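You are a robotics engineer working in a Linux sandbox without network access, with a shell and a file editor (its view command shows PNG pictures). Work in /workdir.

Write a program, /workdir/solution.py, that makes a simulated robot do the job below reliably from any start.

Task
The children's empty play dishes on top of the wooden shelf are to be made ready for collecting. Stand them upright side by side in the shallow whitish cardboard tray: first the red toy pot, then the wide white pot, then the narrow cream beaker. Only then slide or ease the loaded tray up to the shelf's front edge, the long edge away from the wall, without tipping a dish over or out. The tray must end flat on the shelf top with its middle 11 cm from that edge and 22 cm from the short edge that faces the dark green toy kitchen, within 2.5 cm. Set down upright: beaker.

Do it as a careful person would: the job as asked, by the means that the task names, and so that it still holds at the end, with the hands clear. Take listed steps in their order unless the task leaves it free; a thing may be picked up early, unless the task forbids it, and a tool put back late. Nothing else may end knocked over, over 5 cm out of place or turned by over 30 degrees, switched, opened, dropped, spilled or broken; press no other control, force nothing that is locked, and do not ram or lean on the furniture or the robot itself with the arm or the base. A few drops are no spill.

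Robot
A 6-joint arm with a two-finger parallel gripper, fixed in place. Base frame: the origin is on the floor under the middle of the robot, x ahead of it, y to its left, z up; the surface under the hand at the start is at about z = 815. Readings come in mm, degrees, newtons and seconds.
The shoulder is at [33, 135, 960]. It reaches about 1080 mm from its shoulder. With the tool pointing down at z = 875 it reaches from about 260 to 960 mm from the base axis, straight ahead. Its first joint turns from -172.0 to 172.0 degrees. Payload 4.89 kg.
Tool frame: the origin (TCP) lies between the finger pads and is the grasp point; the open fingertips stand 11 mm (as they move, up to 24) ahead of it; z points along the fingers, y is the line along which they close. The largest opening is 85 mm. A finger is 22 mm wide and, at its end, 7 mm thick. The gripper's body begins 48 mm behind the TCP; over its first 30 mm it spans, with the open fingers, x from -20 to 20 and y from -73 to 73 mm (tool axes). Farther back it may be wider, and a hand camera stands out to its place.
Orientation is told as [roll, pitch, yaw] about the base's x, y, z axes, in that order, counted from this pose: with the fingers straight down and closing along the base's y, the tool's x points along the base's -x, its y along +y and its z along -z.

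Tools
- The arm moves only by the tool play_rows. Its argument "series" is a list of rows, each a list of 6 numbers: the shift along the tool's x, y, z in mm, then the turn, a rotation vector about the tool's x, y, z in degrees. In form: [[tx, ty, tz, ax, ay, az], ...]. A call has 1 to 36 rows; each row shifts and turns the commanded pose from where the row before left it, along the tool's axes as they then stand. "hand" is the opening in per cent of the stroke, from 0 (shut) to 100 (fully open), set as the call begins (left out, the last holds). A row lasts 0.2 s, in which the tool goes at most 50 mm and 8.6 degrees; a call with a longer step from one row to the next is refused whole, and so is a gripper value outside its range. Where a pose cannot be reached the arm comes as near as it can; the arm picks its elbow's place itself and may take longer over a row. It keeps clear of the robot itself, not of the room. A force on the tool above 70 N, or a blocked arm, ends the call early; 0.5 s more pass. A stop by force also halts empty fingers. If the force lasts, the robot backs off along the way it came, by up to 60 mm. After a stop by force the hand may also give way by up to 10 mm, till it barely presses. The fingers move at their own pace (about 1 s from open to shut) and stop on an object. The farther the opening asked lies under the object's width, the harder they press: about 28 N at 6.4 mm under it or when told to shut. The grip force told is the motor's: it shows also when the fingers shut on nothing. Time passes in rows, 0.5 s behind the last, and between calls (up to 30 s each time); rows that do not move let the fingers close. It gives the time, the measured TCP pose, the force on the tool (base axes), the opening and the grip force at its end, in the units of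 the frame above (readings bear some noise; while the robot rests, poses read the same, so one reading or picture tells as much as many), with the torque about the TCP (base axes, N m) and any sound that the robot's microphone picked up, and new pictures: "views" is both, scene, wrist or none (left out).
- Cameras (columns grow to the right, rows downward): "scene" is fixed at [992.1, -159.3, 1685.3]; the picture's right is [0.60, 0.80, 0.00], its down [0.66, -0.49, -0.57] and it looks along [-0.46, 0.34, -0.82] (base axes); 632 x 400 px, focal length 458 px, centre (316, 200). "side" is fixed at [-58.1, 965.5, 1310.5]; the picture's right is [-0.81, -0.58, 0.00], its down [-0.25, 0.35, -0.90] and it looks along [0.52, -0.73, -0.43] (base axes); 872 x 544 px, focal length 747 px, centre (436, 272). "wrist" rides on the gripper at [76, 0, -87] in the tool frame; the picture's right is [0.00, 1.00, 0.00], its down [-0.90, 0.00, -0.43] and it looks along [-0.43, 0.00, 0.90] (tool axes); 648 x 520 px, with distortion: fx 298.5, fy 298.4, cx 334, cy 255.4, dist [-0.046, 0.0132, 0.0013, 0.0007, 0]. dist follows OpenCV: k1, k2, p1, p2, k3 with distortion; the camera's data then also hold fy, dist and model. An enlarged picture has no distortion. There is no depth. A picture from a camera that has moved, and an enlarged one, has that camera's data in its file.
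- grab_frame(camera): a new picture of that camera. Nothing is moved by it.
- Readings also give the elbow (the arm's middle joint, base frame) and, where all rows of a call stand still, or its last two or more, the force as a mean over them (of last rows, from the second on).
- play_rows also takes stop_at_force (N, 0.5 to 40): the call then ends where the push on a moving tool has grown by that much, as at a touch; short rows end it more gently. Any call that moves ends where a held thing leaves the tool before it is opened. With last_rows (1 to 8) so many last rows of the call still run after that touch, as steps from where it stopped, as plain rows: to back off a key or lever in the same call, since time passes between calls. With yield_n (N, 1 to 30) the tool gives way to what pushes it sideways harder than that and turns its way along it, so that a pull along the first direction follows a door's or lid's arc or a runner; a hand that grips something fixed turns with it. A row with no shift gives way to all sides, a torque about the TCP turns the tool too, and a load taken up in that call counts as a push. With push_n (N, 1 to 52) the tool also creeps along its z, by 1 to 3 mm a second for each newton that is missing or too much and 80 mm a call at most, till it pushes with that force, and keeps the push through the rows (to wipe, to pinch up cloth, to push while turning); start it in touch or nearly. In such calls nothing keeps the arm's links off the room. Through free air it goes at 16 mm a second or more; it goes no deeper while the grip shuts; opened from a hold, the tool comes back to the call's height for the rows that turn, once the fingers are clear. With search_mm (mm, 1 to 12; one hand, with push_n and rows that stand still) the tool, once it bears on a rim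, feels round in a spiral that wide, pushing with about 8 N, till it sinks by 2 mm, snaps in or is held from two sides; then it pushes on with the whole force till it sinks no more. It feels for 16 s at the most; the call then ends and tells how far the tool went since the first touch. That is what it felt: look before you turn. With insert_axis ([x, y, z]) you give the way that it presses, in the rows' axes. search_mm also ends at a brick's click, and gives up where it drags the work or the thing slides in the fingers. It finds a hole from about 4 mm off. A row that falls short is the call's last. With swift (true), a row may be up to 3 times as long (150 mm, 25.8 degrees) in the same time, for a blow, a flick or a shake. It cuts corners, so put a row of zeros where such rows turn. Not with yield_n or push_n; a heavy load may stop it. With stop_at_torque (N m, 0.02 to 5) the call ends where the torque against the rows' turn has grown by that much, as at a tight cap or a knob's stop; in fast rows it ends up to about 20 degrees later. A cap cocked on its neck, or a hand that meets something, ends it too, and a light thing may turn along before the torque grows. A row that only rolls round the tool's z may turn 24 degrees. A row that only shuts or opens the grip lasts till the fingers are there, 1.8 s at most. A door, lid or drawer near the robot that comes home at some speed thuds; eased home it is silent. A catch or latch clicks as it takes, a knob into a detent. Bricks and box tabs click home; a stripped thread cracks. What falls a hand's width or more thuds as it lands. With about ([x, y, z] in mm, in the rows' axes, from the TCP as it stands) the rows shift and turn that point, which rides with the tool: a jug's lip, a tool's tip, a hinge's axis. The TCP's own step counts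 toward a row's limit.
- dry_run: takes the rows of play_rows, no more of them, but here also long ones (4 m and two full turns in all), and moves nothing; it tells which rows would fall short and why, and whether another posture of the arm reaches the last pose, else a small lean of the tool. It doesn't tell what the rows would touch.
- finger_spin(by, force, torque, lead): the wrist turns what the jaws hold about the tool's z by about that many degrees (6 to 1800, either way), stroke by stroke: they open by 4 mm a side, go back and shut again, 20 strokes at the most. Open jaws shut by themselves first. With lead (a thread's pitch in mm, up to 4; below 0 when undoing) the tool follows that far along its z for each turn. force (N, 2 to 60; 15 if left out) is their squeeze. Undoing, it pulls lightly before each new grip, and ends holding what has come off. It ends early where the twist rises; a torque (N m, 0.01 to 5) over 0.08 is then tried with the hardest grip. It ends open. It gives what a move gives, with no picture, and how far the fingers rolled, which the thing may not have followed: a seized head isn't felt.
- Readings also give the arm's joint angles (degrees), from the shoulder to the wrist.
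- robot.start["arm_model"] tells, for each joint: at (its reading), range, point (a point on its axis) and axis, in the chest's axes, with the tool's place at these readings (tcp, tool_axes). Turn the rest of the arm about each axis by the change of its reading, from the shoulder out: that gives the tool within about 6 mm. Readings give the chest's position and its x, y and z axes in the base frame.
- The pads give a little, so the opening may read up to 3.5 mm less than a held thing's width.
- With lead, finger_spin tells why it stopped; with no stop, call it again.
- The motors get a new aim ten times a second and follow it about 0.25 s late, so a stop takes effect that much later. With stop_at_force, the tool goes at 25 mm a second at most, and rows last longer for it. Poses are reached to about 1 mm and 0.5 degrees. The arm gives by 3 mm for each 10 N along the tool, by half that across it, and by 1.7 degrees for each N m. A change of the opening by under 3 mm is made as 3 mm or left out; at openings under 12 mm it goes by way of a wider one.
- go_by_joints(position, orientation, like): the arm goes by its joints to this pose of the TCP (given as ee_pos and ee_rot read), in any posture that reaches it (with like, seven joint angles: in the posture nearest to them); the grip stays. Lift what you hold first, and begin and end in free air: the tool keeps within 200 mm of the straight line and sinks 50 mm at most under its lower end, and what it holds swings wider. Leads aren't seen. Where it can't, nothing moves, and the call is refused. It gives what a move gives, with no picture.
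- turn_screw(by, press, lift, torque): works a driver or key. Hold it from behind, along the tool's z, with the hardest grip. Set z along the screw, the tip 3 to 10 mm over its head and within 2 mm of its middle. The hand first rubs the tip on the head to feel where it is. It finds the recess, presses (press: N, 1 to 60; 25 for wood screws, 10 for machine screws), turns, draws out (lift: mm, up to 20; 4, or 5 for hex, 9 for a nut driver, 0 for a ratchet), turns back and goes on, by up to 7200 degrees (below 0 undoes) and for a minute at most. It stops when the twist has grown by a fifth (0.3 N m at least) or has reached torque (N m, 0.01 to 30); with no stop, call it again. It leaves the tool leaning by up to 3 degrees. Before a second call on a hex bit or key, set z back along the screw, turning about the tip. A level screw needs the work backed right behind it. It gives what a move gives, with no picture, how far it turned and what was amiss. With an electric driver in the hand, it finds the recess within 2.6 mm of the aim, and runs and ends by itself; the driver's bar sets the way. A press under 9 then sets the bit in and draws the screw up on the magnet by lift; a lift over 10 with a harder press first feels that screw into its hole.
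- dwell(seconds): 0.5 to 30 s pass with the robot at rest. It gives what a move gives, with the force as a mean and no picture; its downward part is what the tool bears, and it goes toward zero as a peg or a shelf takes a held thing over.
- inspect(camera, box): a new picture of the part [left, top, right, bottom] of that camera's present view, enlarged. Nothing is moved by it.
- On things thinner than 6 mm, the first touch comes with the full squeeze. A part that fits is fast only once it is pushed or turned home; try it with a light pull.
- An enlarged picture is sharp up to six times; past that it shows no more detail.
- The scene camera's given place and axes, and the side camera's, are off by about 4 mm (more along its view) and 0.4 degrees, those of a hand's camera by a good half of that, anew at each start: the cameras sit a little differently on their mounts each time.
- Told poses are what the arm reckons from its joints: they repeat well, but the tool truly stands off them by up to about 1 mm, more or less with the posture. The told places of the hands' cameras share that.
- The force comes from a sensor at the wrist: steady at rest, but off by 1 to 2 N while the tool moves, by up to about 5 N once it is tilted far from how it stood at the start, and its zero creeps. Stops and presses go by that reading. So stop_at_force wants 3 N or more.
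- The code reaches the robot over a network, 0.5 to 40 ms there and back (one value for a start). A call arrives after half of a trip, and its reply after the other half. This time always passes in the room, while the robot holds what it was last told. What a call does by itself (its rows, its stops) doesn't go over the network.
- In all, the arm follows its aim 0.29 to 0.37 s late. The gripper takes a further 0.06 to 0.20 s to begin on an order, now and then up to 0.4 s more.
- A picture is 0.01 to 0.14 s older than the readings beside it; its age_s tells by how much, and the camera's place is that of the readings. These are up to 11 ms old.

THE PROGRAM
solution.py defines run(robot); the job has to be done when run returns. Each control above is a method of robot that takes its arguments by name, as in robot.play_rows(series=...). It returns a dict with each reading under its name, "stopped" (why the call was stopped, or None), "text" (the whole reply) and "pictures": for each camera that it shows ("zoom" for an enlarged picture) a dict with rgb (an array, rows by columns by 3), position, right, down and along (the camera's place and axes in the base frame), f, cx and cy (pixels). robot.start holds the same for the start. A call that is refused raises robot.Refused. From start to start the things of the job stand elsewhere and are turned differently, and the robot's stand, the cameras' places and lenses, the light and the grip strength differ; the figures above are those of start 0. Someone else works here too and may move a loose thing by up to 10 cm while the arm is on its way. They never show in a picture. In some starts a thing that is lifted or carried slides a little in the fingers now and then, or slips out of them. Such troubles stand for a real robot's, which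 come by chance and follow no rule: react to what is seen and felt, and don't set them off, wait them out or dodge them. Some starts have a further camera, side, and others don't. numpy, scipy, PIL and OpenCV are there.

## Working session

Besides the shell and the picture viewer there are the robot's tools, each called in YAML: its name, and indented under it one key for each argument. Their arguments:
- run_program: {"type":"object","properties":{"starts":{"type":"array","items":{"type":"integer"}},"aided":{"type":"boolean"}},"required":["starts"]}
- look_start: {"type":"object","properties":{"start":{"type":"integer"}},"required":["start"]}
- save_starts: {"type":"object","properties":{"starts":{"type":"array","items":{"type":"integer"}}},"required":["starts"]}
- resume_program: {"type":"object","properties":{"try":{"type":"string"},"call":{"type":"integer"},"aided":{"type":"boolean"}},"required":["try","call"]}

Start 0 reads:
clock: 0.0
ee_pos: [504.4, 226.1, 1059.9]
ee_rot: [0.0, 0.1, 0.0]
force: [0.0, 0.0, 0.0]
wrist_torque: [0.0, 0.0, 0.0]
gripper_width: 85.2
finger_force: 0.0
joint angles: [11.4, -0.4, 0.0, 102.6, 102.1, 90.0, 11.3]
elbow: [56.1, 6.0, 1385.0]
chest position: [-0.0, 0.1, 960.1]
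chest axes: [[1.0, 0.0, 0.0], [0.0, 1.0, 0.0], [0.0, 0.0, 1.0]]
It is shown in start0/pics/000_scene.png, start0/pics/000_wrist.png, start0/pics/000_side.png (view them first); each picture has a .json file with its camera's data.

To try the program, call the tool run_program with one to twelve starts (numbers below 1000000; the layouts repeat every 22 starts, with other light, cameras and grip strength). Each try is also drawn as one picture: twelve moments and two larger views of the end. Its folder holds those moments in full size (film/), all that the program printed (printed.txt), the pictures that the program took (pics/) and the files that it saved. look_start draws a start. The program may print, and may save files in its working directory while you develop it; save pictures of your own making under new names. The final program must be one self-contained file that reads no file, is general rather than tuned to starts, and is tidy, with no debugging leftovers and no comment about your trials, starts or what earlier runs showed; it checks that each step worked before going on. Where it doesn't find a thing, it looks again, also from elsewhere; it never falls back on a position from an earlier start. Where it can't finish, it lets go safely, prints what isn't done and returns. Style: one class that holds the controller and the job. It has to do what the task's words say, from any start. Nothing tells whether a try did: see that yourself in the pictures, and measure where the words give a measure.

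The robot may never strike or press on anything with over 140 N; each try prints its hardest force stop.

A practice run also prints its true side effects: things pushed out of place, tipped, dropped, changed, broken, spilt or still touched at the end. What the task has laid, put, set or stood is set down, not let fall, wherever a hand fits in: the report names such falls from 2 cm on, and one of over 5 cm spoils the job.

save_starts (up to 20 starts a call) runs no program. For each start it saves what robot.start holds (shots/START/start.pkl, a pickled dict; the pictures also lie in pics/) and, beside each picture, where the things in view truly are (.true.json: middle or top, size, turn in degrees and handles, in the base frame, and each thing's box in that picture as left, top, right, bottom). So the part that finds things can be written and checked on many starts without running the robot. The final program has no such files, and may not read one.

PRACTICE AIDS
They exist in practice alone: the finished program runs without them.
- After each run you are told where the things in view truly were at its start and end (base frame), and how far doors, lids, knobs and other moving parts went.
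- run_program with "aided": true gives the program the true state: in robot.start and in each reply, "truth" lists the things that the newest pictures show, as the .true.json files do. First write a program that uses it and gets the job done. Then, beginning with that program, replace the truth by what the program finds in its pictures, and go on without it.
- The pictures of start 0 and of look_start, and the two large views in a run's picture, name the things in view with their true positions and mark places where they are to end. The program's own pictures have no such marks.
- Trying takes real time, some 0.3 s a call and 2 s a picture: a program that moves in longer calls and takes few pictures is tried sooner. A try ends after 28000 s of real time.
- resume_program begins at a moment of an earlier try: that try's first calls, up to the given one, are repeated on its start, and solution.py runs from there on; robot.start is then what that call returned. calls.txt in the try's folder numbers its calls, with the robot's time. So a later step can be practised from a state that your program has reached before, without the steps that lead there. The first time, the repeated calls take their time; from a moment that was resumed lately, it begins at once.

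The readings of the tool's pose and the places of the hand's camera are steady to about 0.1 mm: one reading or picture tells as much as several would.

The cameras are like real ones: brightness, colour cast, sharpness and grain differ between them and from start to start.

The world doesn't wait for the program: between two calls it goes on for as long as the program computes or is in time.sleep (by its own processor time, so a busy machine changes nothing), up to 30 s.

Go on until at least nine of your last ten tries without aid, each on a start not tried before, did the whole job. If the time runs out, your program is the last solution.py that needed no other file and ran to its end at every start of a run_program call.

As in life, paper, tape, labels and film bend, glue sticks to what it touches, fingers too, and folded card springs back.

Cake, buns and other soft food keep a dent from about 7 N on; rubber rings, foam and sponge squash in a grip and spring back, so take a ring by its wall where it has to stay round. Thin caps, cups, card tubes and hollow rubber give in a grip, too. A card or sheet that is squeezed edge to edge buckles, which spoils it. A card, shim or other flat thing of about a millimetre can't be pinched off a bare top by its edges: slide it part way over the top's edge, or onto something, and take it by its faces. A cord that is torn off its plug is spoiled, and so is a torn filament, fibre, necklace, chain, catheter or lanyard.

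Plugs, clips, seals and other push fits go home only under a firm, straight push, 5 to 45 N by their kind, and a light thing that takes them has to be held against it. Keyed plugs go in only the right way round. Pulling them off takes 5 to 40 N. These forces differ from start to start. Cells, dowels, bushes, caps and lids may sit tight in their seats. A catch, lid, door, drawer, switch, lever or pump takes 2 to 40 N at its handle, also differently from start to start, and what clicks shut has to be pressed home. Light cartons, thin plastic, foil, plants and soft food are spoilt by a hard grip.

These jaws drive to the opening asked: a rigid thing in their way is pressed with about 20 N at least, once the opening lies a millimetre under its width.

```bash
cd /workdir; ls -laR . | head -50; cat start0/pics/*.json; nproc; free -g; python3 -c "import cv2, scipy, numpy; print(cv2.__version__, scipy.__version__, numpy.__version__)"; pip list 2>/dev/null
```

```text
.:
total 16
drwxr-xr-x  4 agent agent 4096 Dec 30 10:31 .
drwxr-xr-x 22 root  root  4096 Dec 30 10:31 ..
drwxr-xr-x  2 agent agent 4096 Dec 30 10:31 pics
drwxr-xr-x  3 agent agent 4096 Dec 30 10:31 start0

./pics:
total 8
drwxr-xr-x 2 agent agent 4096 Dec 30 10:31 .
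drwxr-xr-x 4 agent agent 4096 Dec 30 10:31 ..

./start0:
total 12
drwxr-xr-x 3 agent agent 4096 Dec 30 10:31 .
drwxr-xr-x 4 agent agent 4096 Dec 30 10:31 ..
drwxr-xr-x 2 agent agent 4096 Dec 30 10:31 pics

./start0/pics:
total 1404
drwxr-xr-x 2 agent agent   4096 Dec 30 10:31 .
drwxr-xr-x 3 agent agent   4096 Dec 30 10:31 ..
-rw-r--r-- 1 agent agent    195 Jan  1  1970 000_scene.json
-rw-r--r-- 1 agent agent 347966 Jan  1  1970 000_scene.png
-rw-r--r-- 1 agent agent    197 Jan  1  1970 000_side.json
-rw-r--r-- 1 agent agent 564620 Jan  1  1970 000_side.png
-rw-r--r-- 1 agent agent    270 Jan  1  1970 000_wrist.json
-rw-r--r-- 1 agent agent 501458 Jan  1  1970 000_wrist.png
{"position": [992.1, -159.3, 1685.3], "right": [0.598, 0.8015, 0.0], "down": [0.6562, -0.4896, -0.5741], "along": [-0.4601, 0.3433, -0.8188], "f": 458.0, "cx": 316.0, "cy": 200.0, "age_s": 0.035}{"position": [-58.1, 965.5, 1310.5], "right": [-0.8145, -0.5801, 0.0], "down": [-0.2512, 0.3527, -0.9014], "along": [0.5229, -0.7342, -0.4331], "f": 747.3, "cx": 436.0, "cy": 272.0, "age_s": 0.041}{"position": [428.7, 226.8, 1147.6], "right": [-0.0024, 1.0, 0.0008], "down": [0.9027, 0.0018, 0.4302], "along": [0.4302, 0.0018, -0.9027], "f": 298.5, "cx": 334.0, "cy": 255.4, "fy": 298.4, "dist": [-0.046, 0.0132, 0.0013, 0.0007, 0], "model": "radial", "age_s": 0.023}2
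               total        used        free      shared  buff/cache   available
Mem:               3           0           3           0           0           3
Swap:              0           0           0
4.12.0 1.16.1 2.3.5
```

View /workdir/start0/pics/000_scene.png

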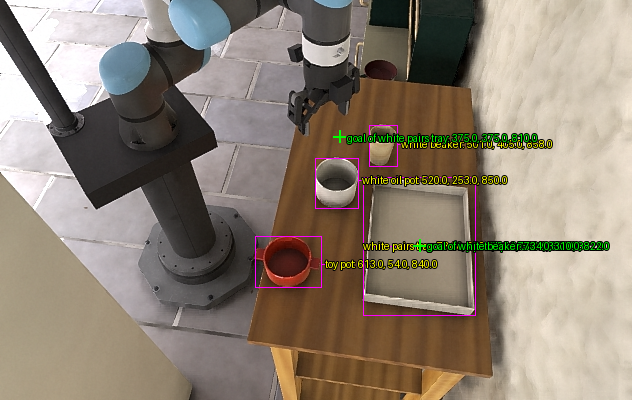

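View /workdir/start0/pics/000_wrist.png

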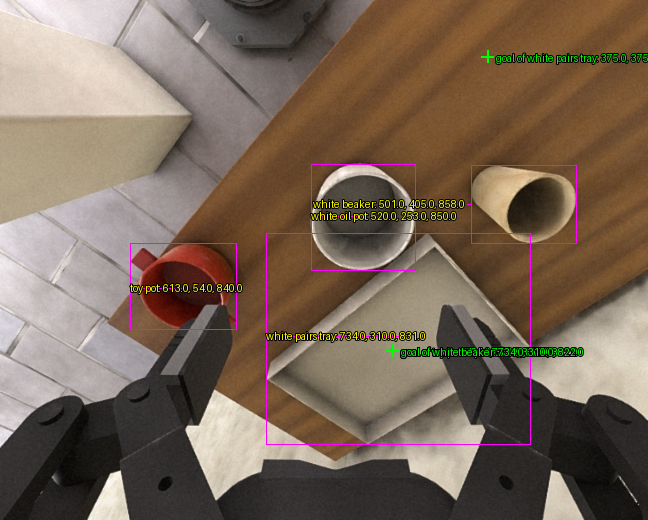

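View /workdir/start0/pics/000_side.png

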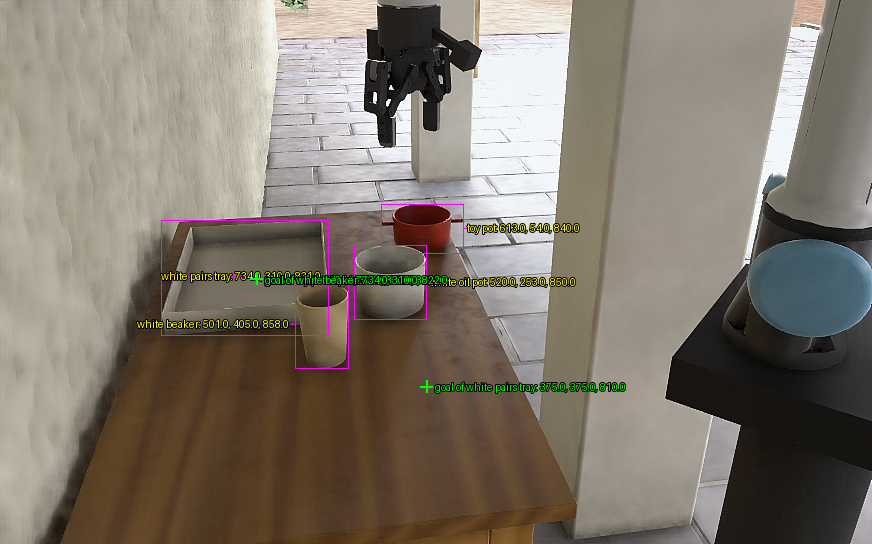

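save_starts:
  starts: [0,1,2,3,4,5,6,7,8,9,10,11,12,13,14,15,16,17,18,19]

```text
shots/0: start.pkl, pics/000_scene.true.json, pics/000_wrist.true.json, pics/000_side.true.json
shots/1: start.pkl, pics/000_scene.true.json, pics/000_wrist.true.json, pics/000_side.true.json
shots/2: start.pkl, pics/000_scene.true.json, pics/000_wrist.true.json, pics/000_side.true.json
shots/3: start.pkl, pics/000_scene.true.json, pics/000_wrist.true.json, pics/000_side.true.json
shots/4: start.pkl, pics/000_scene.true.json, pics/000_wrist.true.json, pics/000_side.true.json
shots/5: start.pkl, pics/000_scene.true.json, pics/000_wrist.true.json, pics/000_side.true.json
shots/6: start.pkl, pics/000_scene.true.json, pics/000_wrist.true.json, pics/000_side.true.json
shots/7: start.pkl, pics/000_scene.true.json, pics/000_wrist.true.json, pics/000_side.true.json
shots/8: start.pkl, pics/000_scene.true.json, pics/000_wrist.true.json, pics/000_side.true.json
shots/9: start.pkl, pics/000_scene.true.json, pics/000_wrist.true.json, pics/000_side.true.json
shots/10: start.pkl, pics/000_scene.true.json, pics/000_wrist.true.json, pics/000_side.true.json
shots/11: start.pkl, pics/000_scene.true.json, pics/000_wrist.true.json, pics/000_side.true.json
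shots/12: start.pkl, pics/000_scene.true.json, pics/000_wrist.true.json, pics/000_side.true.json
shots/13: start.pkl, pics/000_scene.true.json, pics/000_wrist.true.json, pics/000_side.true.json
shots/14: start.pkl, pics/000_scene.true.json, pics/000_wrist.true.json, pics/000_side.true.json
shots/15: start.pkl, pics/000_scene.true.json, pics/000_wrist.true.json, pics/000_side.true.json
shots/16: start.pkl, pics/000_scene.true.json, pics/000_wrist.true.json, pics/000_side.true.json
shots/17: start.pkl, pics/000_scene.true.json, pics/000_wrist.true.json, pics/000_side.true.json
shots/18: start.pkl, pics/000_scene.true.json, pics/000_wrist.true.json, pics/000_side.true.json
shots/19: start.pkl, pics/000_scene.true.json, pics/000_wrist.true.json, pics/000_side.true.json
```

```bash
cd /workdir; ls -R shots | head -40
```

```text
shots:
0
1
10
11
12
13
14
15
16
17
18
19
2
3
4
5
6
7
8
9

shots/0:
pics
start.pkl

shots/0/pics:
000_scene.json
000_scene.png
000_scene.true.json
000_side.json
000_side.png
000_side.true.json
000_wrist.json
000_wrist.png
000_wrist.true.json

shots/1:
pics
start.pkl
```

save_starts:
  starts: [20,21,22,23,24,25,26,27,28,29,30,31,32,33,34,35,36,37,38,39]

```text
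shots/20: start.pkl, pics/000_scene.true.json, pics/000_wrist.true.json, pics/000_side.true.json
shots/21: start.pkl, pics/000_scene.true.json, pics/000_wrist.true.json, pics/000_side.true.json
shots/22: start.pkl, pics/000_scene.true.json, pics/000_wrist.true.json, pics/000_side.true.json
shots/23: start.pkl, pics/000_scene.true.json, pics/000_wrist.true.json, pics/000_side.true.json
shots/24: start.pkl, pics/000_scene.true.json, pics/000_wrist.true.json, pics/000_side.true.json
shots/25: start.pkl, pics/000_scene.true.json, pics/000_wrist.true.json, pics/000_side.true.json
shots/26: start.pkl, pics/000_scene.true.json, pics/000_wrist.true.json, pics/000_side.true.json
shots/27: start.pkl, pics/000_scene.true.json, pics/000_wrist.true.json, pics/000_side.true.json
shots/28: start.pkl, pics/000_scene.true.json, pics/000_wrist.true.json, pics/000_side.true.json
shots/29: start.pkl, pics/000_scene.true.json, pics/000_wrist.true.json, pics/000_side.true.json
shots/30: start.pkl, pics/000_scene.true.json, pics/000_wrist.true.json, pics/000_side.true.json
shots/31: start.pkl, pics/000_scene.true.json, pics/000_wrist.true.json, pics/000_side.true.json
shots/32: start.pkl, pics/000_scene.true.json, pics/000_wrist.true.json, pics/000_side.true.json
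shots/33: start.pkl, pics/000_scene.true.json, pics/000_wrist.true.json, pics/000_side.true.json
shots/34: start.pkl, pics/000_scene.true.json, pics/000_wrist.true.json, pics/000_side.true.json
shots/35: start.pkl, pics/000_scene.true.json, pics/000_wrist.true.json, pics/000_side.true.json
shots/36: start.pkl, pics/000_scene.true.json, pics/000_wrist.true.json, pics/000_side.true.json
shots/37: start.pkl, pics/000_scene.true.json, pics/000_wrist.true.json, pics/000_side.true.json
shots/38: start.pkl, pics/000_scene.true.json, pics/000_wrist.true.json, pics/000_side.true.json
shots/39: start.pkl, pics/000_scene.true.json, pics/000_wrist.true.json, pics/000_side.true.json
```

```bash
cd /workdir; cat shots/0/pics/000_scene.true.json; echo; python3 -c "
import pickle
s=pickle.load(open('shots/0/start.pkl','rb'))
for k,v in s.items():
    if k=='pictures':
        for c,p in v.items(): print(c,{a:(b.shape if a=='rgb' else b) for a,b in p.items()})
    else: print(k,repr(v))
"
```

```text
{"time_s": 0.0, "things": [{"name": "toy pot", "centre": [613.0, 54.0, 840.0], "size": [132.0, 94.0, 50.0], "yaw": 42.0, "tilt": 0, "foot_top_z": [815.0, 865.0], "box": [255, 236, 321, 287]}, {"name": "white pairs tray", "centre": [734.0, 310.0, 831.0], "size": [292.0, 212.0, 32.0], "yaw": -45.0, "tilt": 0, "foot_top_z": [815.0, 847.0], "box": [363, 177, 475, 315]}, {"name": "white oil pot", "centre": [520.0, 253.0, 850.0], "size": [96.0, 94.0, 70.0], "yaw": -144.0, "tilt": 0, "foot_top_z": [815.0, 885.0], "box": [315, 158, 358, 208]}, {"name": "white beaker", "centre": [501.0, 405.0, 858.0], "size": [62.0, 60.0, 85.0], "yaw": -153.0, "tilt": 0, "foot_top_z": [815.0, 900.0], "box": [369, 125, 397, 166]}, {"name": "pine shelf top", "top": [578.0, 342.0, 815.0], "size": [720.0, 400.0], "yaw":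 -45.0}]}
stopped None
text 'clock: 0.0\nee_pos: [504.4, 226.1, 1059.9]\nee_rot: [0.0, 0.1, 0.0]\nforce: [0.0, 0.0, 0.0]\nwrist_torque: [0.0, 0.0, 0.0]\ngripper_width: 85.2\nfinger_force: 0.0\njoint angles: [11.4, -0.4, 0.0, 102.6, 102.1, 90.0, 11.3]\nelbow: [56.1, 6.0, 1385.0]\nchest position: [-0.0, 0.1, 960.1]\nchest axes: [[1.0, 0.0, 0.0], [0.0, 1.0, 0.0], [0.0, 0.0, 1.0]]'
clock 0.0
ee_pos [504.4, 226.1, 1059.9]
ee_rot [0.0, 0.1, 0.0]
force [0.0, 0.0, 0.0]
wrist_torque [0.0, 0.0, 0.0]
gripper_width 85.2
finger_force 0.0
joint angles [11.4, -0.4, 0.0, 102.6, 102.1, 90.0, 11.3]
elbow [56.1, 6.0, 1385.0]
chest position [-0.0, 0.1, 960.1]
chest axes [[1.0, 0.0, 0.0], [0.0, 1.0, 0.0], [0.0, 0.0, 1.0]]
scene {'position': array([ 992.1, -159.3, 1685.3]), 'right': array([0.598 , 0.8015, 0.    ]), 'down': array([ 0.6562, -0.4896, -0.5741]), 'along': array([-0.4601,  0.3433, -0.8188]), 'f': 458.0, 'cx': 316.0, 'cy': 200.0, 'age_s': 0.035, 'rgb': (400, 632, 3)}
wrist {'position': array([ 428.7,  226.8, 1147.6]), 'right': array([-2.4e-03,  1.0e+00,  8.0e-04]), 'down': array([0.9027, 0.0018, 0.4302]), 'along': array([ 0.4302,  0.0018, -0.9027]), 'f': 298.5, 'cx': 334.0, 'cy': 255.4, 'fy': 298.4, 'dist': array([-0.046 ,  0.0132,  0.0013,  0.0007,  0.    ]), 'model': 'radial', 'age_s': 0.023, 'rgb': (520, 648, 3)}
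side {'position': array([ -58.1,  965.5, 1310.5]), 'right': array([-0.8145, -0.5801,  0.    ]), 'down': array([-0.2512,  0.3527, -0.9014]), 'along': array([ 0.5229, -0.7342, -0.4331]), 'f': 747.3, 'cx': 436.0, 'cy': 272.0, 'age_s': 0.041, 'rgb': (544, 872, 3)}
arm_model {'at': [11.37, -0.37, 0.0, 102.57, 102.15, 90.0, 11.35], 'range': [[-170.0, 170.0], [-95.0, 112.0], [0.0, 0.0], [2.0, 164.0], [-66.0, 273.0], [-170.0, 170.0], [-175.0, 175.0]], 'point': [[60.0, 0.0, 0.0], [32.8, 135.3, 0.0], [32.8, 135.3, 0.0], [55.9, 6.3, 425.0], [431.5, 81.9, 342.1], [406.5, 206.4, 342.1], [504.4, 226.1, 242.0]], 'axis': [[0.0, 0.0, 1.0], [-0.1972, 0.9804, 0.0], [0.0, 0.0, 0.0], [-0.1972, 0.9804, 0.0], [0.1972, -0.9804, 0.0], [-0.9804, -0.1972, 0.001], [-0.001, -0.0001, -1.0]], 'slides': [False, False, False, False, False, False, False], 'tcp': [504.3, 226.1, 100.0], 'tool_axes': [[-1.0, -0.0004, 0.001], [-0.0004, 1.0, -0.0001], [-0.001, -0.0001, -1.0]]}
```

```bash
cd /workdir; cat > summ.py <<'E'
import pickle, json, glob, numpy as np
for s in range(40):
    st=pickle.load(open(f'shots/{s}/start.pkl','rb'))
    th={}
    for f in glob.glob(f'shots/{s}/pics/*.true.json'):
        for t in json.load(open(f))['things']: th[t['name']]=t
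    sh=th['pine shelf top']
    print(s,'ee',st['ee_pos'],st['ee_rot'],list(st['pictures']), 'shelf',sh['top'],sh['size'],sh['yaw'], 'chest', st['chest position'])
    a=np.radians(sh['yaw']); u=np.array([np.cos(a),np.sin(a)]); v=np.array([-u[1],u[0]])
    o=np.array(sh['top'][:2])
    print('     robot in shelf', np.round([-o@u,-o@v]))
    for n,t in sorted(th.items()):
        if n=='pine shelf top': continue
        c=np.array(t.get('centre',t.get('top'))[:2])-o
        print('    ',n,np.round([c@u,c@v]),t['size'],(t['yaw']-sh['yaw']+180)%360-180,t.get('tilt'),t.get('foot_top_z'))
E
python3 summ.py
```

```text
0 ee [504.4, 226.1, 1059.9] [0.0, 0.1, 0.0] ['scene', 'wrist', 'side'] shelf [578.0, 342.0, 815.0] [720.0, 400.0] -45.0 chest [-0.0, 0.1, 960.1]
     robot in shelf [-167. -651.]
     toy pot [ 228. -179.] [132.0, 94.0, 50.0] 87.0 0 [815.0, 865.0]
     white beaker [-99. -10.] [62.0, 60.0, 85.0] -108.0 0 [815.0, 900.0]
     white oil pot [  22. -104.] [96.0, 94.0, 70.0] -99.0 0 [815.0, 885.0]
     white pairs tray [133.  88.] [292.0, 212.0, 32.0] 0.0 0 [815.0, 847.0]
1 ee [574.6, 92.9, 1097.7] [0.0, 0.0, 0.1] ['scene', 'wrist', 'side'] shelf [613.0, 377.0, 815.0] [720.0, 400.0] -45.0 chest [-0.0, -0.0, 960.0]
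     robot in shelf [-167. -700.]
     toy pot [ 307. -133.] [132.0, 94.0, 50.0] -147.0 0 [815.0, 865.0]
     white beaker [-128.  -52.] [62.0, 60.0, 85.0] 62.0 0 [815.0, 900.0]
     white oil pot [  49. -176.] [96.0, 94.0, 70.0] -30.0 0 [815.0, 885.0]
     white pairs tray [174.  95.] [292.0, 212.0, 32.0] 0.0 0 [815.0, 847.0]
2 ee [461.7, 135.6, 1136.9] [0.0, 0.0, 0.0] ['scene', 'wrist', 'side'] shelf [578.0, 342.0, 815.0] [720.0, 400.0] -45.0 chest [0.1, -0.1, 959.9]
     robot in shelf [-167. -651.]
     toy pot [ 240. -180.] [132.0, 94.0, 50.0] 83.0 0 [815.0, 865.0]
     white beaker [-142.  -32.] [62.0, 60.0, 85.0] 153.0 0 [815.0, 900.0]
     white oil pot [  11. -177.] [96.0, 94.0, 70.0] 12.0 0 [815.0, 885.0]
     white pairs tray [97. 43.] [292.0, 212.0, 32.0] 0.0 0 [815.0, 847.0]
3 ee [262.1, 495.7, 1147.8] [0.0, 0.0, 0.0] ['scene', 'wrist', 'side'] shelf [613.0, 448.0, 815.0] [720.0, 400.0] -45.0 chest [0.0, 0.0, 960.0]
     robot in shelf [-117. -750.]
     toy pot [ 193. -152.] [132.0, 94.0, 50.0] 170.0 0 [815.0, 865.0]
     white beaker [-54. -49.] [62.0, 60.0, 85.0] 107.0 0 [815.0, 900.0]
     white oil pot [  -1. -175.] [96.0, 94.0, 70.0] -104.0 0 [815.0, 885.0]
     white pairs tray [173.  71.] [292.0, 212.0, 32.0] 0.0 0 [815.0, 847.0]
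4 ee [504.5, -94.4, 1051.8] [0.0, 0.0, 0.0] ['scene', 'wrist', 'side'] shelf [648.0, 342.0, 815.0] [720.0, 400.0] -45.0 chest [-0.0, 0.0, 960.1]
     robot in shelf [-216. -700.]
     toy pot [ 197. -125.] [132.0, 94.0, 50.0] -20.0 0 [815.0, 865.0]
     white beaker [-214.   42.] [62.0, 60.0, 85.0] -80.0 0 [815.0, 900.0]
     white oil pot [ -65. -143.] [96.0, 94.0, 70.0] 147.0 0 [815.0, 885.0]
     white pairs tray [37. 63.] [292.0, 212.0, 32.0] 0.0 0 [815.0, 847.0]
5 ee [592.1, 94.0, 1146.9] [0.0, 0.0, 0.0] ['scene', 'wrist', 'side'] shelf [648.0, 342.0, 815.0] [720.0, 400.0] -45.0 chest [-0.0, -0.1, 959.9]
     robot in shelf [-216. -700.]
     toy pot [ 293. -179.] [132.0, 94.0, 50.0] 0.0 0 [815.0, 865.0]
     white beaker [-69. -23.] [62.0, 60.0, 85.0] 52.0 0 [815.0, 900.0]
     white oil pot [  64. -173.] [96.0, 94.0, 70.0] -31.0 0 [815.0, 885.0]
     white pairs tray [277.  38.] [292.0, 212.0, 32.0] 0.0 0 [815.0, 847.0]
6 ee [613.1, 117.9, 1059.3] [-0.1, 0.1, 0.0] ['scene', 'wrist', 'side'] shelf [578.0, 413.0, 815.0] [720.0, 400.0] -45.0 chest [-0.1, -0.1, 960.2]
     robot in shelf [-117. -701.]
     toy pot [ 301. -154.] [132.0, 94.0, 50.0] -97.0 0 [815.0, 865.0]
     white beaker [   8. -105.] [62.0, 60.0, 85.0] -111.0 0 [815.0, 900.0]
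     white oil pot [ 148. -175.] [96.0, 94.0, 70.0] -69.0 0 [815.0, 885.0]
     white pairs tray [274.  69.] [292.0, 212.0, 32.0] 0.0 0 [815.0, 847.0]
7 ee [261.9, 429.1, 1086.3] [0.0, 0.0, 0.0] ['scene', 'wrist', 'side'] shelf [613.0, 377.0, 815.0] [720.0, 400.0] -45.0 chest [-0.1, -0.3, 959.9]
     robot in shelf [-167. -700.]
     toy pot [ 132. -130.] [132.0, 94.0, 50.0] 114.0 0 [815.0, 865.0]
     white beaker [-148.  -93.] [62.0, 60.0, 85.0] 149.0 0 [815.0, 900.0]
     white oil pot [ -23. -179.] [96.0, 94.0, 70.0] 76.0 0 [815.0, 885.0]
     white pairs tray [91. 88.] [292.0, 212.0, 32.0] 0.0 0 [815.0, 847.0]
8 ee [459.2, 384.1, 1123.3] [0.1, 0.0, 0.0] ['scene', 'wrist', 'side'] shelf [613.0, 377.0, 815.0] [720.0, 400.0] -45.0 chest [-0.2, -0.1, 959.8]
     robot in shelf [-167. -700.]
     toy pot [ 287. -117.] [132.0, 94.0, 50.0] -129.0 0 [815.0, 865.0]
     white beaker [  -6. -101.] [62.0, 60.0, 85.0] -124.0 0 [815.0, 900.0]
     white oil pot [ 102. -144.] [96.0, 94.0, 70.0] 0.0 0 [815.0, 885.0]
     white pairs tray [187. 116.] [292.0, 212.0, 32.0] 0.0 0 [815.0, 847.0]
9 ee [396.6, 437.1, 1130.0] [0.1, -0.1, 0.0] ['scene', 'wrist', 'side'] shelf [613.0, 377.0, 815.0] [720.0, 400.0] -45.0 chest [0.0, -0.1, 959.9]
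     robot in shelf [-167. -700.]
     toy pot [ 288. -132.] [132.0, 94.0, 50.0] -147.0 0 [815.0, 865.0]
     white beaker [-51. -75.] [62.0, 60.0, 85.0] -44.0 0 [815.0, 900.0]
     white oil pot [ 62. -95.] [96.0, 94.0, 70.0] 177.0 0 [815.0, 885.0]
     white pairs tray [243.  79.] [292.0, 212.0, 32.0] 0.0 0 [815.0, 847.0]
10 ee [640.9, 32.6, 1100.8] [0.0, 0.0, 0.0] ['scene', 'wrist', 'side'] shelf [648.0, 412.0, 815.0] [720.0, 400.0] -45.0 chest [0.1, 0.1, 959.9]
     robot in shelf [-167. -750.]
     toy pot [ 177. -172.] [132.0, 94.0, 50.0] 179.0 0 [815.0, 865.0]
     white beaker [-151. -148.] [62.0, 60.0, 85.0] 126.0 0 [815.0, 900.0]
     white oil pot [  22. -170.] [96.0, 94.0, 70.0] 140.0 0 [815.0, 885.0]
     white pairs tray [96. 51.] [292.0, 212.0, 32.0] 0.0 0 [815.0, 847.0]
11 ee [530.3, 240.2, 1105.7] [0.0, 0.0, 0.0] ['scene', 'wrist', 'side'] shelf [648.0, 412.0, 815.0] [720.0, 400.0] -45.0 chest [0.2, 0.1, 960.1]
     robot in shelf [-167. -750.]
     toy pot [ 206. -141.] [132.0, 94.0, 50.0] 165.0 0 [815.0, 865.0]
     white beaker [-30. -25.] [62.0, 60.0, 85.0] -126.0 0 [815.0, 900.0]
     white oil pot [  47. -158.] [96.0, 94.0, 70.0] -69.0 0 [815.0, 885.0]
     white pairs tray [175.  96.] [292.0, 212.0, 32.0] 0.0 0 [815.0, 847.0]
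12 ee [299.0, 310.3, 1124.7] [0.0, 0.0, 0.0] ['scene', 'wrist', 'side'] shelf [648.0, 342.0, 815.0] [720.0, 400.0] -45.0 chest [0.1, -0.1, 960.1]
     robot in shelf [-216. -700.]
     toy pot [  87. -124.] [132.0, 94.0, 50.0] -132.0 0 [815.0, 865.0]
     white beaker [-207.   64.] [62.0, 60.0, 85.0] 63.0 0 [815.0, 900.0]
     white oil pot [-164. -119.] [96.0, 94.0, 70.0] 45.0 0 [815.0, 885.0]
     white pairs tray [ 62. 101.] [292.0, 212.0, 32.0] 0.0 0 [815.0, 847.0]
13 ee [572.8, -34.7, 1115.4] [-0.1, -0.1, 0.0] ['scene', 'wrist', 'side'] shelf [648.0, 342.0, 815.0] [720.0, 400.0] -45.0 chest [-0.2, -0.0, 959.9]
     robot in shelf [-216. -700.]
     toy pot [ 254. -117.] [132.0, 94.0, 50.0] 77.0 0 [815.0, 865.0]
     white beaker [-93. -18.] [62.0, 60.0, 85.0] 135.0 0 [815.0, 900.0]
     white oil pot [  47. -171.] [96.0, 94.0, 70.0] -11.0 0 [815.0, 885.0]
     white pairs tray [168. 103.] [292.0, 212.0, 32.0] 0.0 0 [815.0, 847.0]
14 ee [194.5, 424.3, 1056.3] [0.0, -0.1, 0.0] ['scene', 'wrist', 'side'] shelf [648.0, 412.0, 815.0] [720.0, 400.0] -45.0 chest [-0.1, -0.1, 960.0]
     robot in shelf [-167. -750.]
     orange block box lid [-155. -159.] [261.0, 71.0, 17.0] 0.0 0 [678.0, 695.0]
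     toy pot [ 333. -104.] [132.0, 94.0, 50.0] 95.0 0 [815.0, 865.0]
     white beaker [-47. -76.] [62.0, 60.0, 85.0] 46.0 0 [815.0, 900.0]
     white oil pot [ 156. -168.] [96.0, 94.0, 70.0] 66.0 0 [815.0, 885.0]
     white pairs tray [193.  97.] [292.0, 212.0, 32.0] 0.0 0 [815.0, 847.0]
15 ee [405.5, -164.7, 1094.7] [0.0, 0.0, 0.1] ['scene', 'wrist', 'side'] shelf [613.0, 377.0, 815.0] [720.0, 400.0] -45.0 chest [0.1, 0.1, 959.9]
     robot in shelf [-167. -700.]
     toy pot [ 288. -140.] [132.0, 94.0, 50.0] -154.0 0 [815.0, 865.0]
     white beaker [-11.  38.] [62.0, 60.0, 85.0] 42.0 0 [815.0, 900.0]
     white oil pot [  43. -180.] [96.0, 94.0, 70.0] 7.0 0 [815.0, 885.0]
     white pairs tray [262. 115.] [292.0, 212.0, 32.0] 0.0 0 [815.0, 847.0]
16 ee [284.1, 411.9, 1178.2] [0.0, 0.0, 0.0] ['scene', 'wrist', 'side'] shelf [684.0, 377.0, 815.0] [720.0, 400.0] -45.0 chest [0.0, 0.1, 959.8]
     robot in shelf [-217. -750.]
     toy pot [ 223. -123.] [132.0, 94.0, 50.0] -93.0 0 [815.0, 865.0]
     white beaker [-175.  -99.] [62.0, 60.0, 85.0] -65.0 0 [815.0, 900.0]
     white oil pot [  -2. -127.] [96.0, 94.0, 70.0] 124.0 0 [815.0, 885.0]
     white pairs tray [114. 105.] [292.0, 212.0, 32.0] 0.0 0 [815.0, 847.0]
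17 ee [439.1, 361.3, 1082.5] [0.0, 0.0, 0.0] ['scene', 'wrist', 'side'] shelf [684.0, 377.0, 815.0] [720.0, 400.0] -45.0 chest [0.0, -0.1, 960.0]
     robot in shelf [-217. -750.]
     orange block box lid [-155. -161.] [261.0, 71.0, 17.0] 0.0 0 [678.0, 695.0]
     toy pot [ 296. -124.] [132.0, 94.0, 50.0] 166.0 0 [815.0, 865.0]
     white beaker [-120.  -81.] [62.0, 60.0, 85.0] 75.0 0 [815.0, 900.0]
     white oil pot [   6. -115.] [96.0, 94.0, 70.0] -4.0 0 [815.0, 885.0]
     white pairs tray [107.  78.] [292.0, 212.0, 32.0] 0.0 0 [815.0, 847.0]
18 ee [641.7, 12.7, 1122.2] [0.0, 0.0, 0.0] ['scene', 'wrist', 'side'] shelf [613.0, 306.0, 815.0] [720.0, 400.0] -45.0 chest [-0.1, 0.0, 960.0]
     robot in shelf [-217. -650.]
     toy pot [ 318. -171.] [132.0, 94.0, 50.0] 160.0 0 [815.0, 865.0]
     white beaker [-14.  20.] [62.0, 60.0, 85.0] -45.0 0 [815.0, 900.0]
     white oil pot [  74. -172.] [96.0, 94.0, 70.0] 141.0 0 [815.0, 885.0]
     white pairs tray [252.  94.] [292.0, 212.0, 32.0] 0.0 0 [815.0, 847.0]
19 ee [525.5, 236.5, 1052.9] [0.0, -0.1, 0.0] ['scene', 'wrist', 'side'] shelf [613.0, 377.0, 815.0] [720.0, 400.0] -45.0 chest [-0.0, 0.1, 960.0]
     robot in shelf [-167. -700.]
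     toy pot [177. -82.] [132.0, 94.0, 50.0] 80.0 0 [815.0, 865.0]
     white beaker [-122.  -22.] [62.0, 60.0, 85.0] -45.0 0 [815.0, 900.0]
     white oil pot [ 33. -65.] [96.0, 94.0, 70.0] 85.0 0 [815.0, 885.0]
     white pairs tray [ 84. 118.] [292.0, 212.0, 32.0] 0.0 0 [815.0, 847.0]
20 ee [266.7, 577.0, 1081.6] [0.0, 0.0, 0.0] ['scene', 'wrist', 'side'] shelf [578.0, 342.0, 815.0] [720.0, 400.0] -45.0 chest [-0.0, -0.0, 959.9]
     robot in shelf [-167. -651.]
     toy pot [ 268. -144.] [132.0, 94.0, 50.0] 55.0 0 [815.0, 865.0]
     white beaker [-138. -125.] [62.0, 60.0, 85.0] 172.0 0 [815.0, 900.0]
     white oil pot [ -15. -172.] [96.0, 94.0, 70.0] 48.0 0 [815.0, 885.0]
     white pairs tray [98. 78.] [292.0, 212.0, 32.0] 0.0 0 [815.0, 847.0]
21 ee [617.3, 73.5, 1095.8] [0.0, -0.1, 0.0] ['scene', 'wrist', 'side'] shelf [542.0, 377.0, 815.0] [720.0, 400.0] -45.0 chest [-0.1, 0.1, 960.2]
     robot in shelf [-117. -650.]
     toy pot [ 132. -149.] [132.0, 94.0, 50.0] 125.0 0 [815.0, 865.0]
     white beaker [-235.   45.] [62.0, 60.0, 85.0] 140.0 0 [815.0, 900.0]
     white oil pot [-112. -168.] [96.0, 94.0, 70.0] 101.0 0 [815.0, 885.0]
     white pairs tray [ 63. 111.] [292.0, 212.0, 32.0] 0.0 0 [815.0, 847.0]
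22 ee [212.1, 521.1, 1095.6] [0.0, 0.1, 0.0] ['scene', 'wrist', 'side'] shelf [578.0, 342.0, 815.0] [720.0, 400.0] -45.0 chest [-0.0, 0.1, 960.0]
     robot in shelf [-167. -651.]
     toy pot [ 228. -179.] [132.0, 94.0, 50.0] 87.0 0 [815.0, 865.0]
     white beaker [-99. -10.] [62.0, 60.0, 85.0] -108.0 0 [815.0, 900.0]
     white oil pot [  22. -104.] [96.0, 94.0, 70.0] -99.0 0 [815.0, 885.0]
     white pairs tray [133.  88.] [292.0, 212.0, 32.0] 0.0 0 [815.0, 847.0]
23 ee [416.3, 209.8, 1142.4] [0.0, -0.1, 0.0] ['scene', 'wrist', 'side'] shelf [613.0, 377.0, 815.0] [720.0, 400.0] -45.0 chest [0.0, 0.1, 960.1]
     robot in shelf [-167. -700.]
     toy pot [ 307. -133.] [132.0, 94.0, 50.0] -147.0 0 [815.0, 865.0]
     white beaker [-128.  -52.] [62.0, 60.0, 85.0] 61.0 0 [815.0, 900.0]
     white oil pot [  49. -176.] [96.0, 94.0, 70.0] -30.0 0 [815.0, 885.0]
     white pairs tray [174.  95.] [292.0, 212.0, 32.0] 0.0 0 [815.0, 847.0]
24 ee [351.0, 426.7, 1139.4] [0.0, 0.0, 0.1] ['scene', 'wrist', 'side'] shelf [578.0, 342.0, 815.0] [720.0, 400.0] -45.0 chest [0.0, -0.1, 959.9]
     robot in shelf [-167. -651.]
     toy pot [ 240. -180.] [132.0, 94.0, 50.0] 83.0 0 [815.0, 865.0]
     white beaker [-142.  -32.] [62.0, 60.0, 85.0] 153.0 0 [815.0, 900.0]
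     white oil pot [  11. -177.] [96.0, 94.0, 70.0] 12.0 0 [815.0, 885.0]
     white pairs tray [97. 43.] [292.0, 212.0, 32.0] 0.0 0 [815.0, 847.0]
25 ee [555.9, 217.0, 1100.8] [0.1, 0.1, -0.3] ['scene', 'wrist', 'side'] shelf [613.0, 448.0, 815.0] [720.0, 400.0] -45.0 chest [0.2, 0.1, 959.9]
     robot in shelf [-117. -750.]
     toy pot [ 193. -152.] [132.0, 94.0, 50.0] 170.0 0 [815.0, 865.0]
     white beaker [-54. -49.] [62.0, 60.0, 85.0] 107.0 0 [815.0, 900.0]
     white oil pot [  -1. -175.] [96.0, 94.0, 70.0] -104.0 0 [815.0, 885.0]
     white pairs tray [173.  71.] [292.0, 212.0, 32.0] 0.0 0 [815.0, 847.0]
26 ee [417.5, 170.3, 1145.8] [0.0, 0.0, 0.0] ['scene', 'wrist', 'side'] shelf [648.0, 342.0, 815.0] [720.0, 400.0] -45.0 chest [0.1, -0.0, 960.0]
     robot in shelf [-216. -700.]
     toy pot [ 197. -125.] [132.0, 94.0, 50.0] -20.0 0 [815.0, 865.0]
     white beaker [-214.   42.] [62.0, 60.0, 85.0] -80.0 0 [815.0, 900.0]
     white oil pot [ -64. -144.] [96.0, 94.0, 70.0] 147.0 0 [815.0, 885.0]
     white pairs tray [37. 63.] [292.0, 212.0, 32.0] 0.0 0 [815.0, 847.0]
27 ee [560.1, 10.8, 1132.2] [0.0, 0.1, 0.0] ['scene', 'wrist', 'side'] shelf [648.0, 342.0, 815.0] [720.0, 400.0] -45.0 chest [-0.0, -0.0, 960.1]
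     robot in shelf [-216. -700.]
     toy pot [ 293. -179.] [132.0, 94.0, 50.0] 0.0 0 [815.0, 865.0]
     white beaker [-69. -23.] [62.0, 60.0, 85.0] 52.0 0 [815.0, 900.0]
     white oil pot [  64. -173.] [96.0, 94.0, 70.0] -31.0 0 [815.0, 885.0]
     white pairs tray [277.  38.] [292.0, 212.0, 32.0] 0.0 0 [815.0, 847.0]
28 ee [533.9, 75.0, 1048.0] [0.0, 0.1, 0.0] ['scene', 'wrist', 'side'] shelf [578.0, 413.0, 815.0] [720.0, 400.0] -45.0 chest [0.0, -0.0, 959.9]
     robot in shelf [-117. -701.]
     toy pot [ 301. -154.] [132.0, 94.0, 50.0] -97.0 0 [815.0, 865.0]
     white beaker [   8. -105.] [62.0, 60.0, 85.0] -111.0 0 [815.0, 900.0]
     white oil pot [ 148. -175.] [96.0, 94.0, 70.0] -69.0 0 [815.0, 885.0]
     white pairs tray [274.  69.] [292.0, 212.0, 32.0] 0.0 0 [815.0, 847.0]
29 ee [147.3, 469.9, 1167.3] [0.0, 0.0, 0.0] ['scene', 'wrist', 'side'] shelf [613.0, 377.0, 815.0] [720.0, 400.0] -45.0 chest [-0.1, -0.1, 960.1]
     robot in shelf [-167. -700.]
     toy pot [ 132. -130.] [132.0, 94.0, 50.0] 114.0 0 [815.0, 865.0]
     white beaker [-148.  -93.] [62.0, 60.0, 85.0] 149.0 0 [815.0, 900.0]
     white oil pot [ -23. -179.] [96.0, 94.0, 70.0] 76.0 0 [815.0, 885.0]
     white pairs tray [91. 88.] [292.0, 212.0, 32.0] 0.0 0 [815.0, 847.0]
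30 ee [346.0, 486.6, 1055.1] [0.0, 0.0, 0.0] ['scene', 'wrist', 'side'] shelf [613.0, 377.0, 815.0] [720.0, 400.0] -45.0 chest [-0.1, -0.0, 960.0]
     robot in shelf [-167. -700.]
     toy pot [ 287. -117.] [132.0, 94.0, 50.0] -129.0 0 [815.0, 865.0]
     white beaker [  -6. -101.] [62.0, 60.0, 85.0] -124.0 0 [815.0, 900.0]
     white oil pot [ 102. -144.] [96.0, 94.0, 70.0] 0.0 0 [815.0, 885.0]
     white pairs tray [187. 116.] [292.0, 212.0, 32.0] 0.0 0 [815.0, 847.0]
31 ee [233.9, 467.8, 1073.6] [0.0, 0.0, 0.0] ['scene', 'wrist', 'side'] shelf [613.0, 377.0, 815.0] [720.0, 400.0] -45.0 chest [0.3, -0.0, 960.1]
     robot in shelf [-167. -700.]
     orange block box lid [-155. -161.] [261.0, 71.0, 17.0] 0.0 0 [678.0, 695.0]
     toy pot [ 288. -132.] [132.0, 94.0, 50.0] -147.0 0 [815.0, 865.0]
     white beaker [-51. -75.] [62.0, 60.0, 85.0] -44.0 0 [815.0, 900.0]
     white oil pot [ 62. -95.] [96.0, 94.0, 70.0] 177.0 0 [815.0, 885.0]
     white pairs tray [244.  78.] [292.0, 212.0, 32.0] 0.0 0 [815.0, 847.0]
32 ee [546.8, -127.3, 1176.0] [0.0, -0.1, 0.1] ['scene', 'wrist', 'side'] shelf [648.0, 413.0, 815.0] [720.0, 400.0] -45.0 chest [-0.0, 0.0, 960.0]
     robot in shelf [-166. -750.]
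     toy pot [ 177. -172.] [132.0, 94.0, 50.0] 179.0 0 [815.0, 865.0]
     white beaker [-151. -148.] [62.0, 60.0, 85.0] 126.0 0 [815.0, 900.0]
     white oil pot [  23. -171.] [96.0, 94.0, 70.0] 140.0 0 [815.0, 885.0]
     white pairs tray [97. 50.] [292.0, 212.0, 32.0] 0.0 0 [815.0, 847.0]
33 ee [535.4, 166.7, 1095.1] [0.0, 0.0, 0.0] ['scene', 'wrist', 'side'] shelf [648.0, 412.0, 815.0] [720.0, 400.0] -45.0 chest [0.1, -0.2, 960.1]
     robot in shelf [-167. -750.]
     toy pot [ 206. -141.] [132.0, 94.0, 50.0] 165.0 0 [815.0, 865.0]
     white beaker [-30. -25.] [62.0, 60.0, 85.0] -126.0 0 [815.0, 900.0]
     white oil pot [  47. -158.] [96.0, 94.0, 70.0] -69.0 0 [815.0, 885.0]
     white pairs tray [175.  96.] [292.0, 212.0, 32.0] 0.0 0 [815.0, 847.0]
34 ee [613.1, -30.6, 1083.2] [0.0, 0.0, 0.1] ['scene', 'wrist', 'side'] shelf [648.0, 342.0, 815.0] [720.0, 400.0] -45.0 chest [-0.1, -0.0, 959.9]
     robot in shelf [-216. -700.]
     toy pot [  86. -124.] [132.0, 94.0, 50.0] -132.0 0 [815.0, 865.0]
     white beaker [-208.   64.] [62.0, 60.0, 85.0] 63.0 0 [815.0, 900.0]
     white oil pot [-165. -120.] [96.0, 94.0, 70.0] 45.0 0 [815.0, 885.0]
     white pairs tray [ 62. 101.] [292.0, 212.0, 32.0] 0.0 0 [815.0, 847.0]
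35 ee [389.1, 299.9, 1050.5] [0.0, 0.0, 0.0] ['scene', 'wrist', 'side'] shelf [648.0, 342.0, 815.0] [720.0, 400.0] -45.0 chest [0.0, 0.1, 960.0]
     robot in shelf [-216. -700.]
     toy pot [ 254. -117.] [132.0, 94.0, 50.0] 77.0 0 [815.0, 865.0]
     white beaker [-93. -18.] [62.0, 60.0, 85.0] 135.0 0 [815.0, 900.0]
     white oil pot [  47. -171.] [96.0, 94.0, 70.0] -11.0 0 [815.0, 885.0]
     white pairs tray [168. 103.] [292.0, 212.0, 32.0] 0.0 0 [815.0, 847.0]
36 ee [258.8, 376.7, 1047.3] [0.0, 0.0, 0.0] ['scene', 'wrist', 'side'] shelf [648.0, 412.0, 815.0] [720.0, 400.0] -45.0 chest [-0.0, -0.2, 960.2]
     robot in shelf [-167. -750.]
     orange block box lid [-155. -159.] [261.0, 71.0, 17.0] 0.0 0 [678.0, 695.0]
     toy pot [ 333. -104.] [132.0, 94.0, 50.0] 95.0 0 [815.0, 865.0]
     white beaker [-47. -76.] [62.0, 60.0, 85.0] 46.0 0 [815.0, 900.0]
     white oil pot [ 156. -168.] [96.0, 94.0, 70.0] 66.0 0 [815.0, 885.0]
     white pairs tray [193.  97.] [292.0, 212.0, 32.0] 0.0 0 [815.0, 847.0]
37 ee [494.8, 118.2, 1114.0] [0.0, 0.1, 0.0] ['scene', 'wrist', 'side'] shelf [613.0, 377.0, 815.0] [720.0, 400.0] -45.0 chest [0.1, -0.1, 960.1]
     robot in shelf [-167. -700.]
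     toy pot [ 288. -140.] [132.0, 94.0, 50.0] -154.0 0 [815.0, 865.0]
     white beaker [-11.  38.] [62.0, 60.0, 85.0] 42.0 0 [815.0, 900.0]
     white oil pot [  43. -180.] [96.0, 94.0, 70.0] 7.0 0 [815.0, 885.0]
     white pairs tray [262. 115.] [292.0, 212.0, 32.0] 0.0 0 [815.0, 847.0]
38 ee [249.6, 478.1, 1169.8] [-0.1, -0.1, 0.1] ['scene', 'wrist', 'side'] shelf [684.0, 377.0, 815.0] [720.0, 400.0] -45.0 chest [0.0, -0.1, 960.0]
     robot in shelf [-217. -750.]
     toy pot [ 223. -123.] [132.0, 94.0, 50.0] -93.0 0 [815.0, 865.0]
     white beaker [-175.  -99.] [62.0, 60.0, 85.0] -65.0 0 [815.0, 900.0]
     white oil pot [  -2. -127.] [96.0, 94.0, 70.0] 124.0 0 [815.0, 885.0]
     white pairs tray [114. 105.] [292.0, 212.0, 32.0] 0.0 0 [815.0, 847.0]
39 ee [531.4, 304.8, 1129.2] [-0.1, -0.1, 0.0] ['scene', 'wrist', 'side'] shelf [684.0, 377.0, 815.0] [720.0, 400.0] -45.0 chest [-0.2, -0.1, 959.9]
     robot in shelf [-217. -750.]
     toy pot [ 296. -124.] [132.0, 94.0, 50.0] 166.0 0 [815.0, 865.0]
     white beaker [-120.  -81.] [62.0, 60.0, 85.0] 75.0 0 [815.0, 900.0]
     white oil pot [   6. -115.] [96.0, 94.0, 70.0] -4.0 0 [815.0, 885.0]
     white pairs tray [107.  78.] [292.0, 212.0, 32.0] 0.0 0 [815.0, 847.0]
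```

```bash
cd /workdir; cat > mont.py <<'E'
import cv2, numpy as np, sys
def mont(files,out,cols,w,labels=None):
    ims=[]
    for i,f in enumerate(files):
        im=cv2.imread(f) if isinstance(f,str) else f
        if im is None: im=np.zeros((400,632,3),np.uint8)
        h=int(w*0.7)
        s=min(w/im.shape[1],h/im.shape[0])
        im=cv2.resize(im,None,fx=s,fy=s,interpolation=cv2.INTER_AREA)
        c=np.zeros((h,w,3),np.uint8); c[:im.shape[0],:im.shape[1]]=im[:h,:w]
        cv2.putText(c,str(labels[i] if labels else i),(4,18),0,0.6,(0,255,255),2)
        ims.append(c)
    while len(ims)%cols: ims.append(np.zeros_like(ims[0]))
    cv2.imwrite(out,np.vstack([np.hstack(ims[i:i+cols]) for i in range(0,len(ims),cols)]))
if __name__=='__main__':
    mont([f'shots/{s}/pics/000_scene.png' for s in range(12)],'/tmp/m1.png',3,632,list(range(12)))
    mont([f'shots/{s}/pics/000_scene.png' for s in range(12,24)],'/tmp/m2.png',3,632,list(range(12,24)))
    mont([f'shots/{s}/pics/000_wrist.png' for s in range(12)],'/tmp/m3.png',4,500,list(range(12)))
E
python3 mont.py
```

```text
(no output)
```

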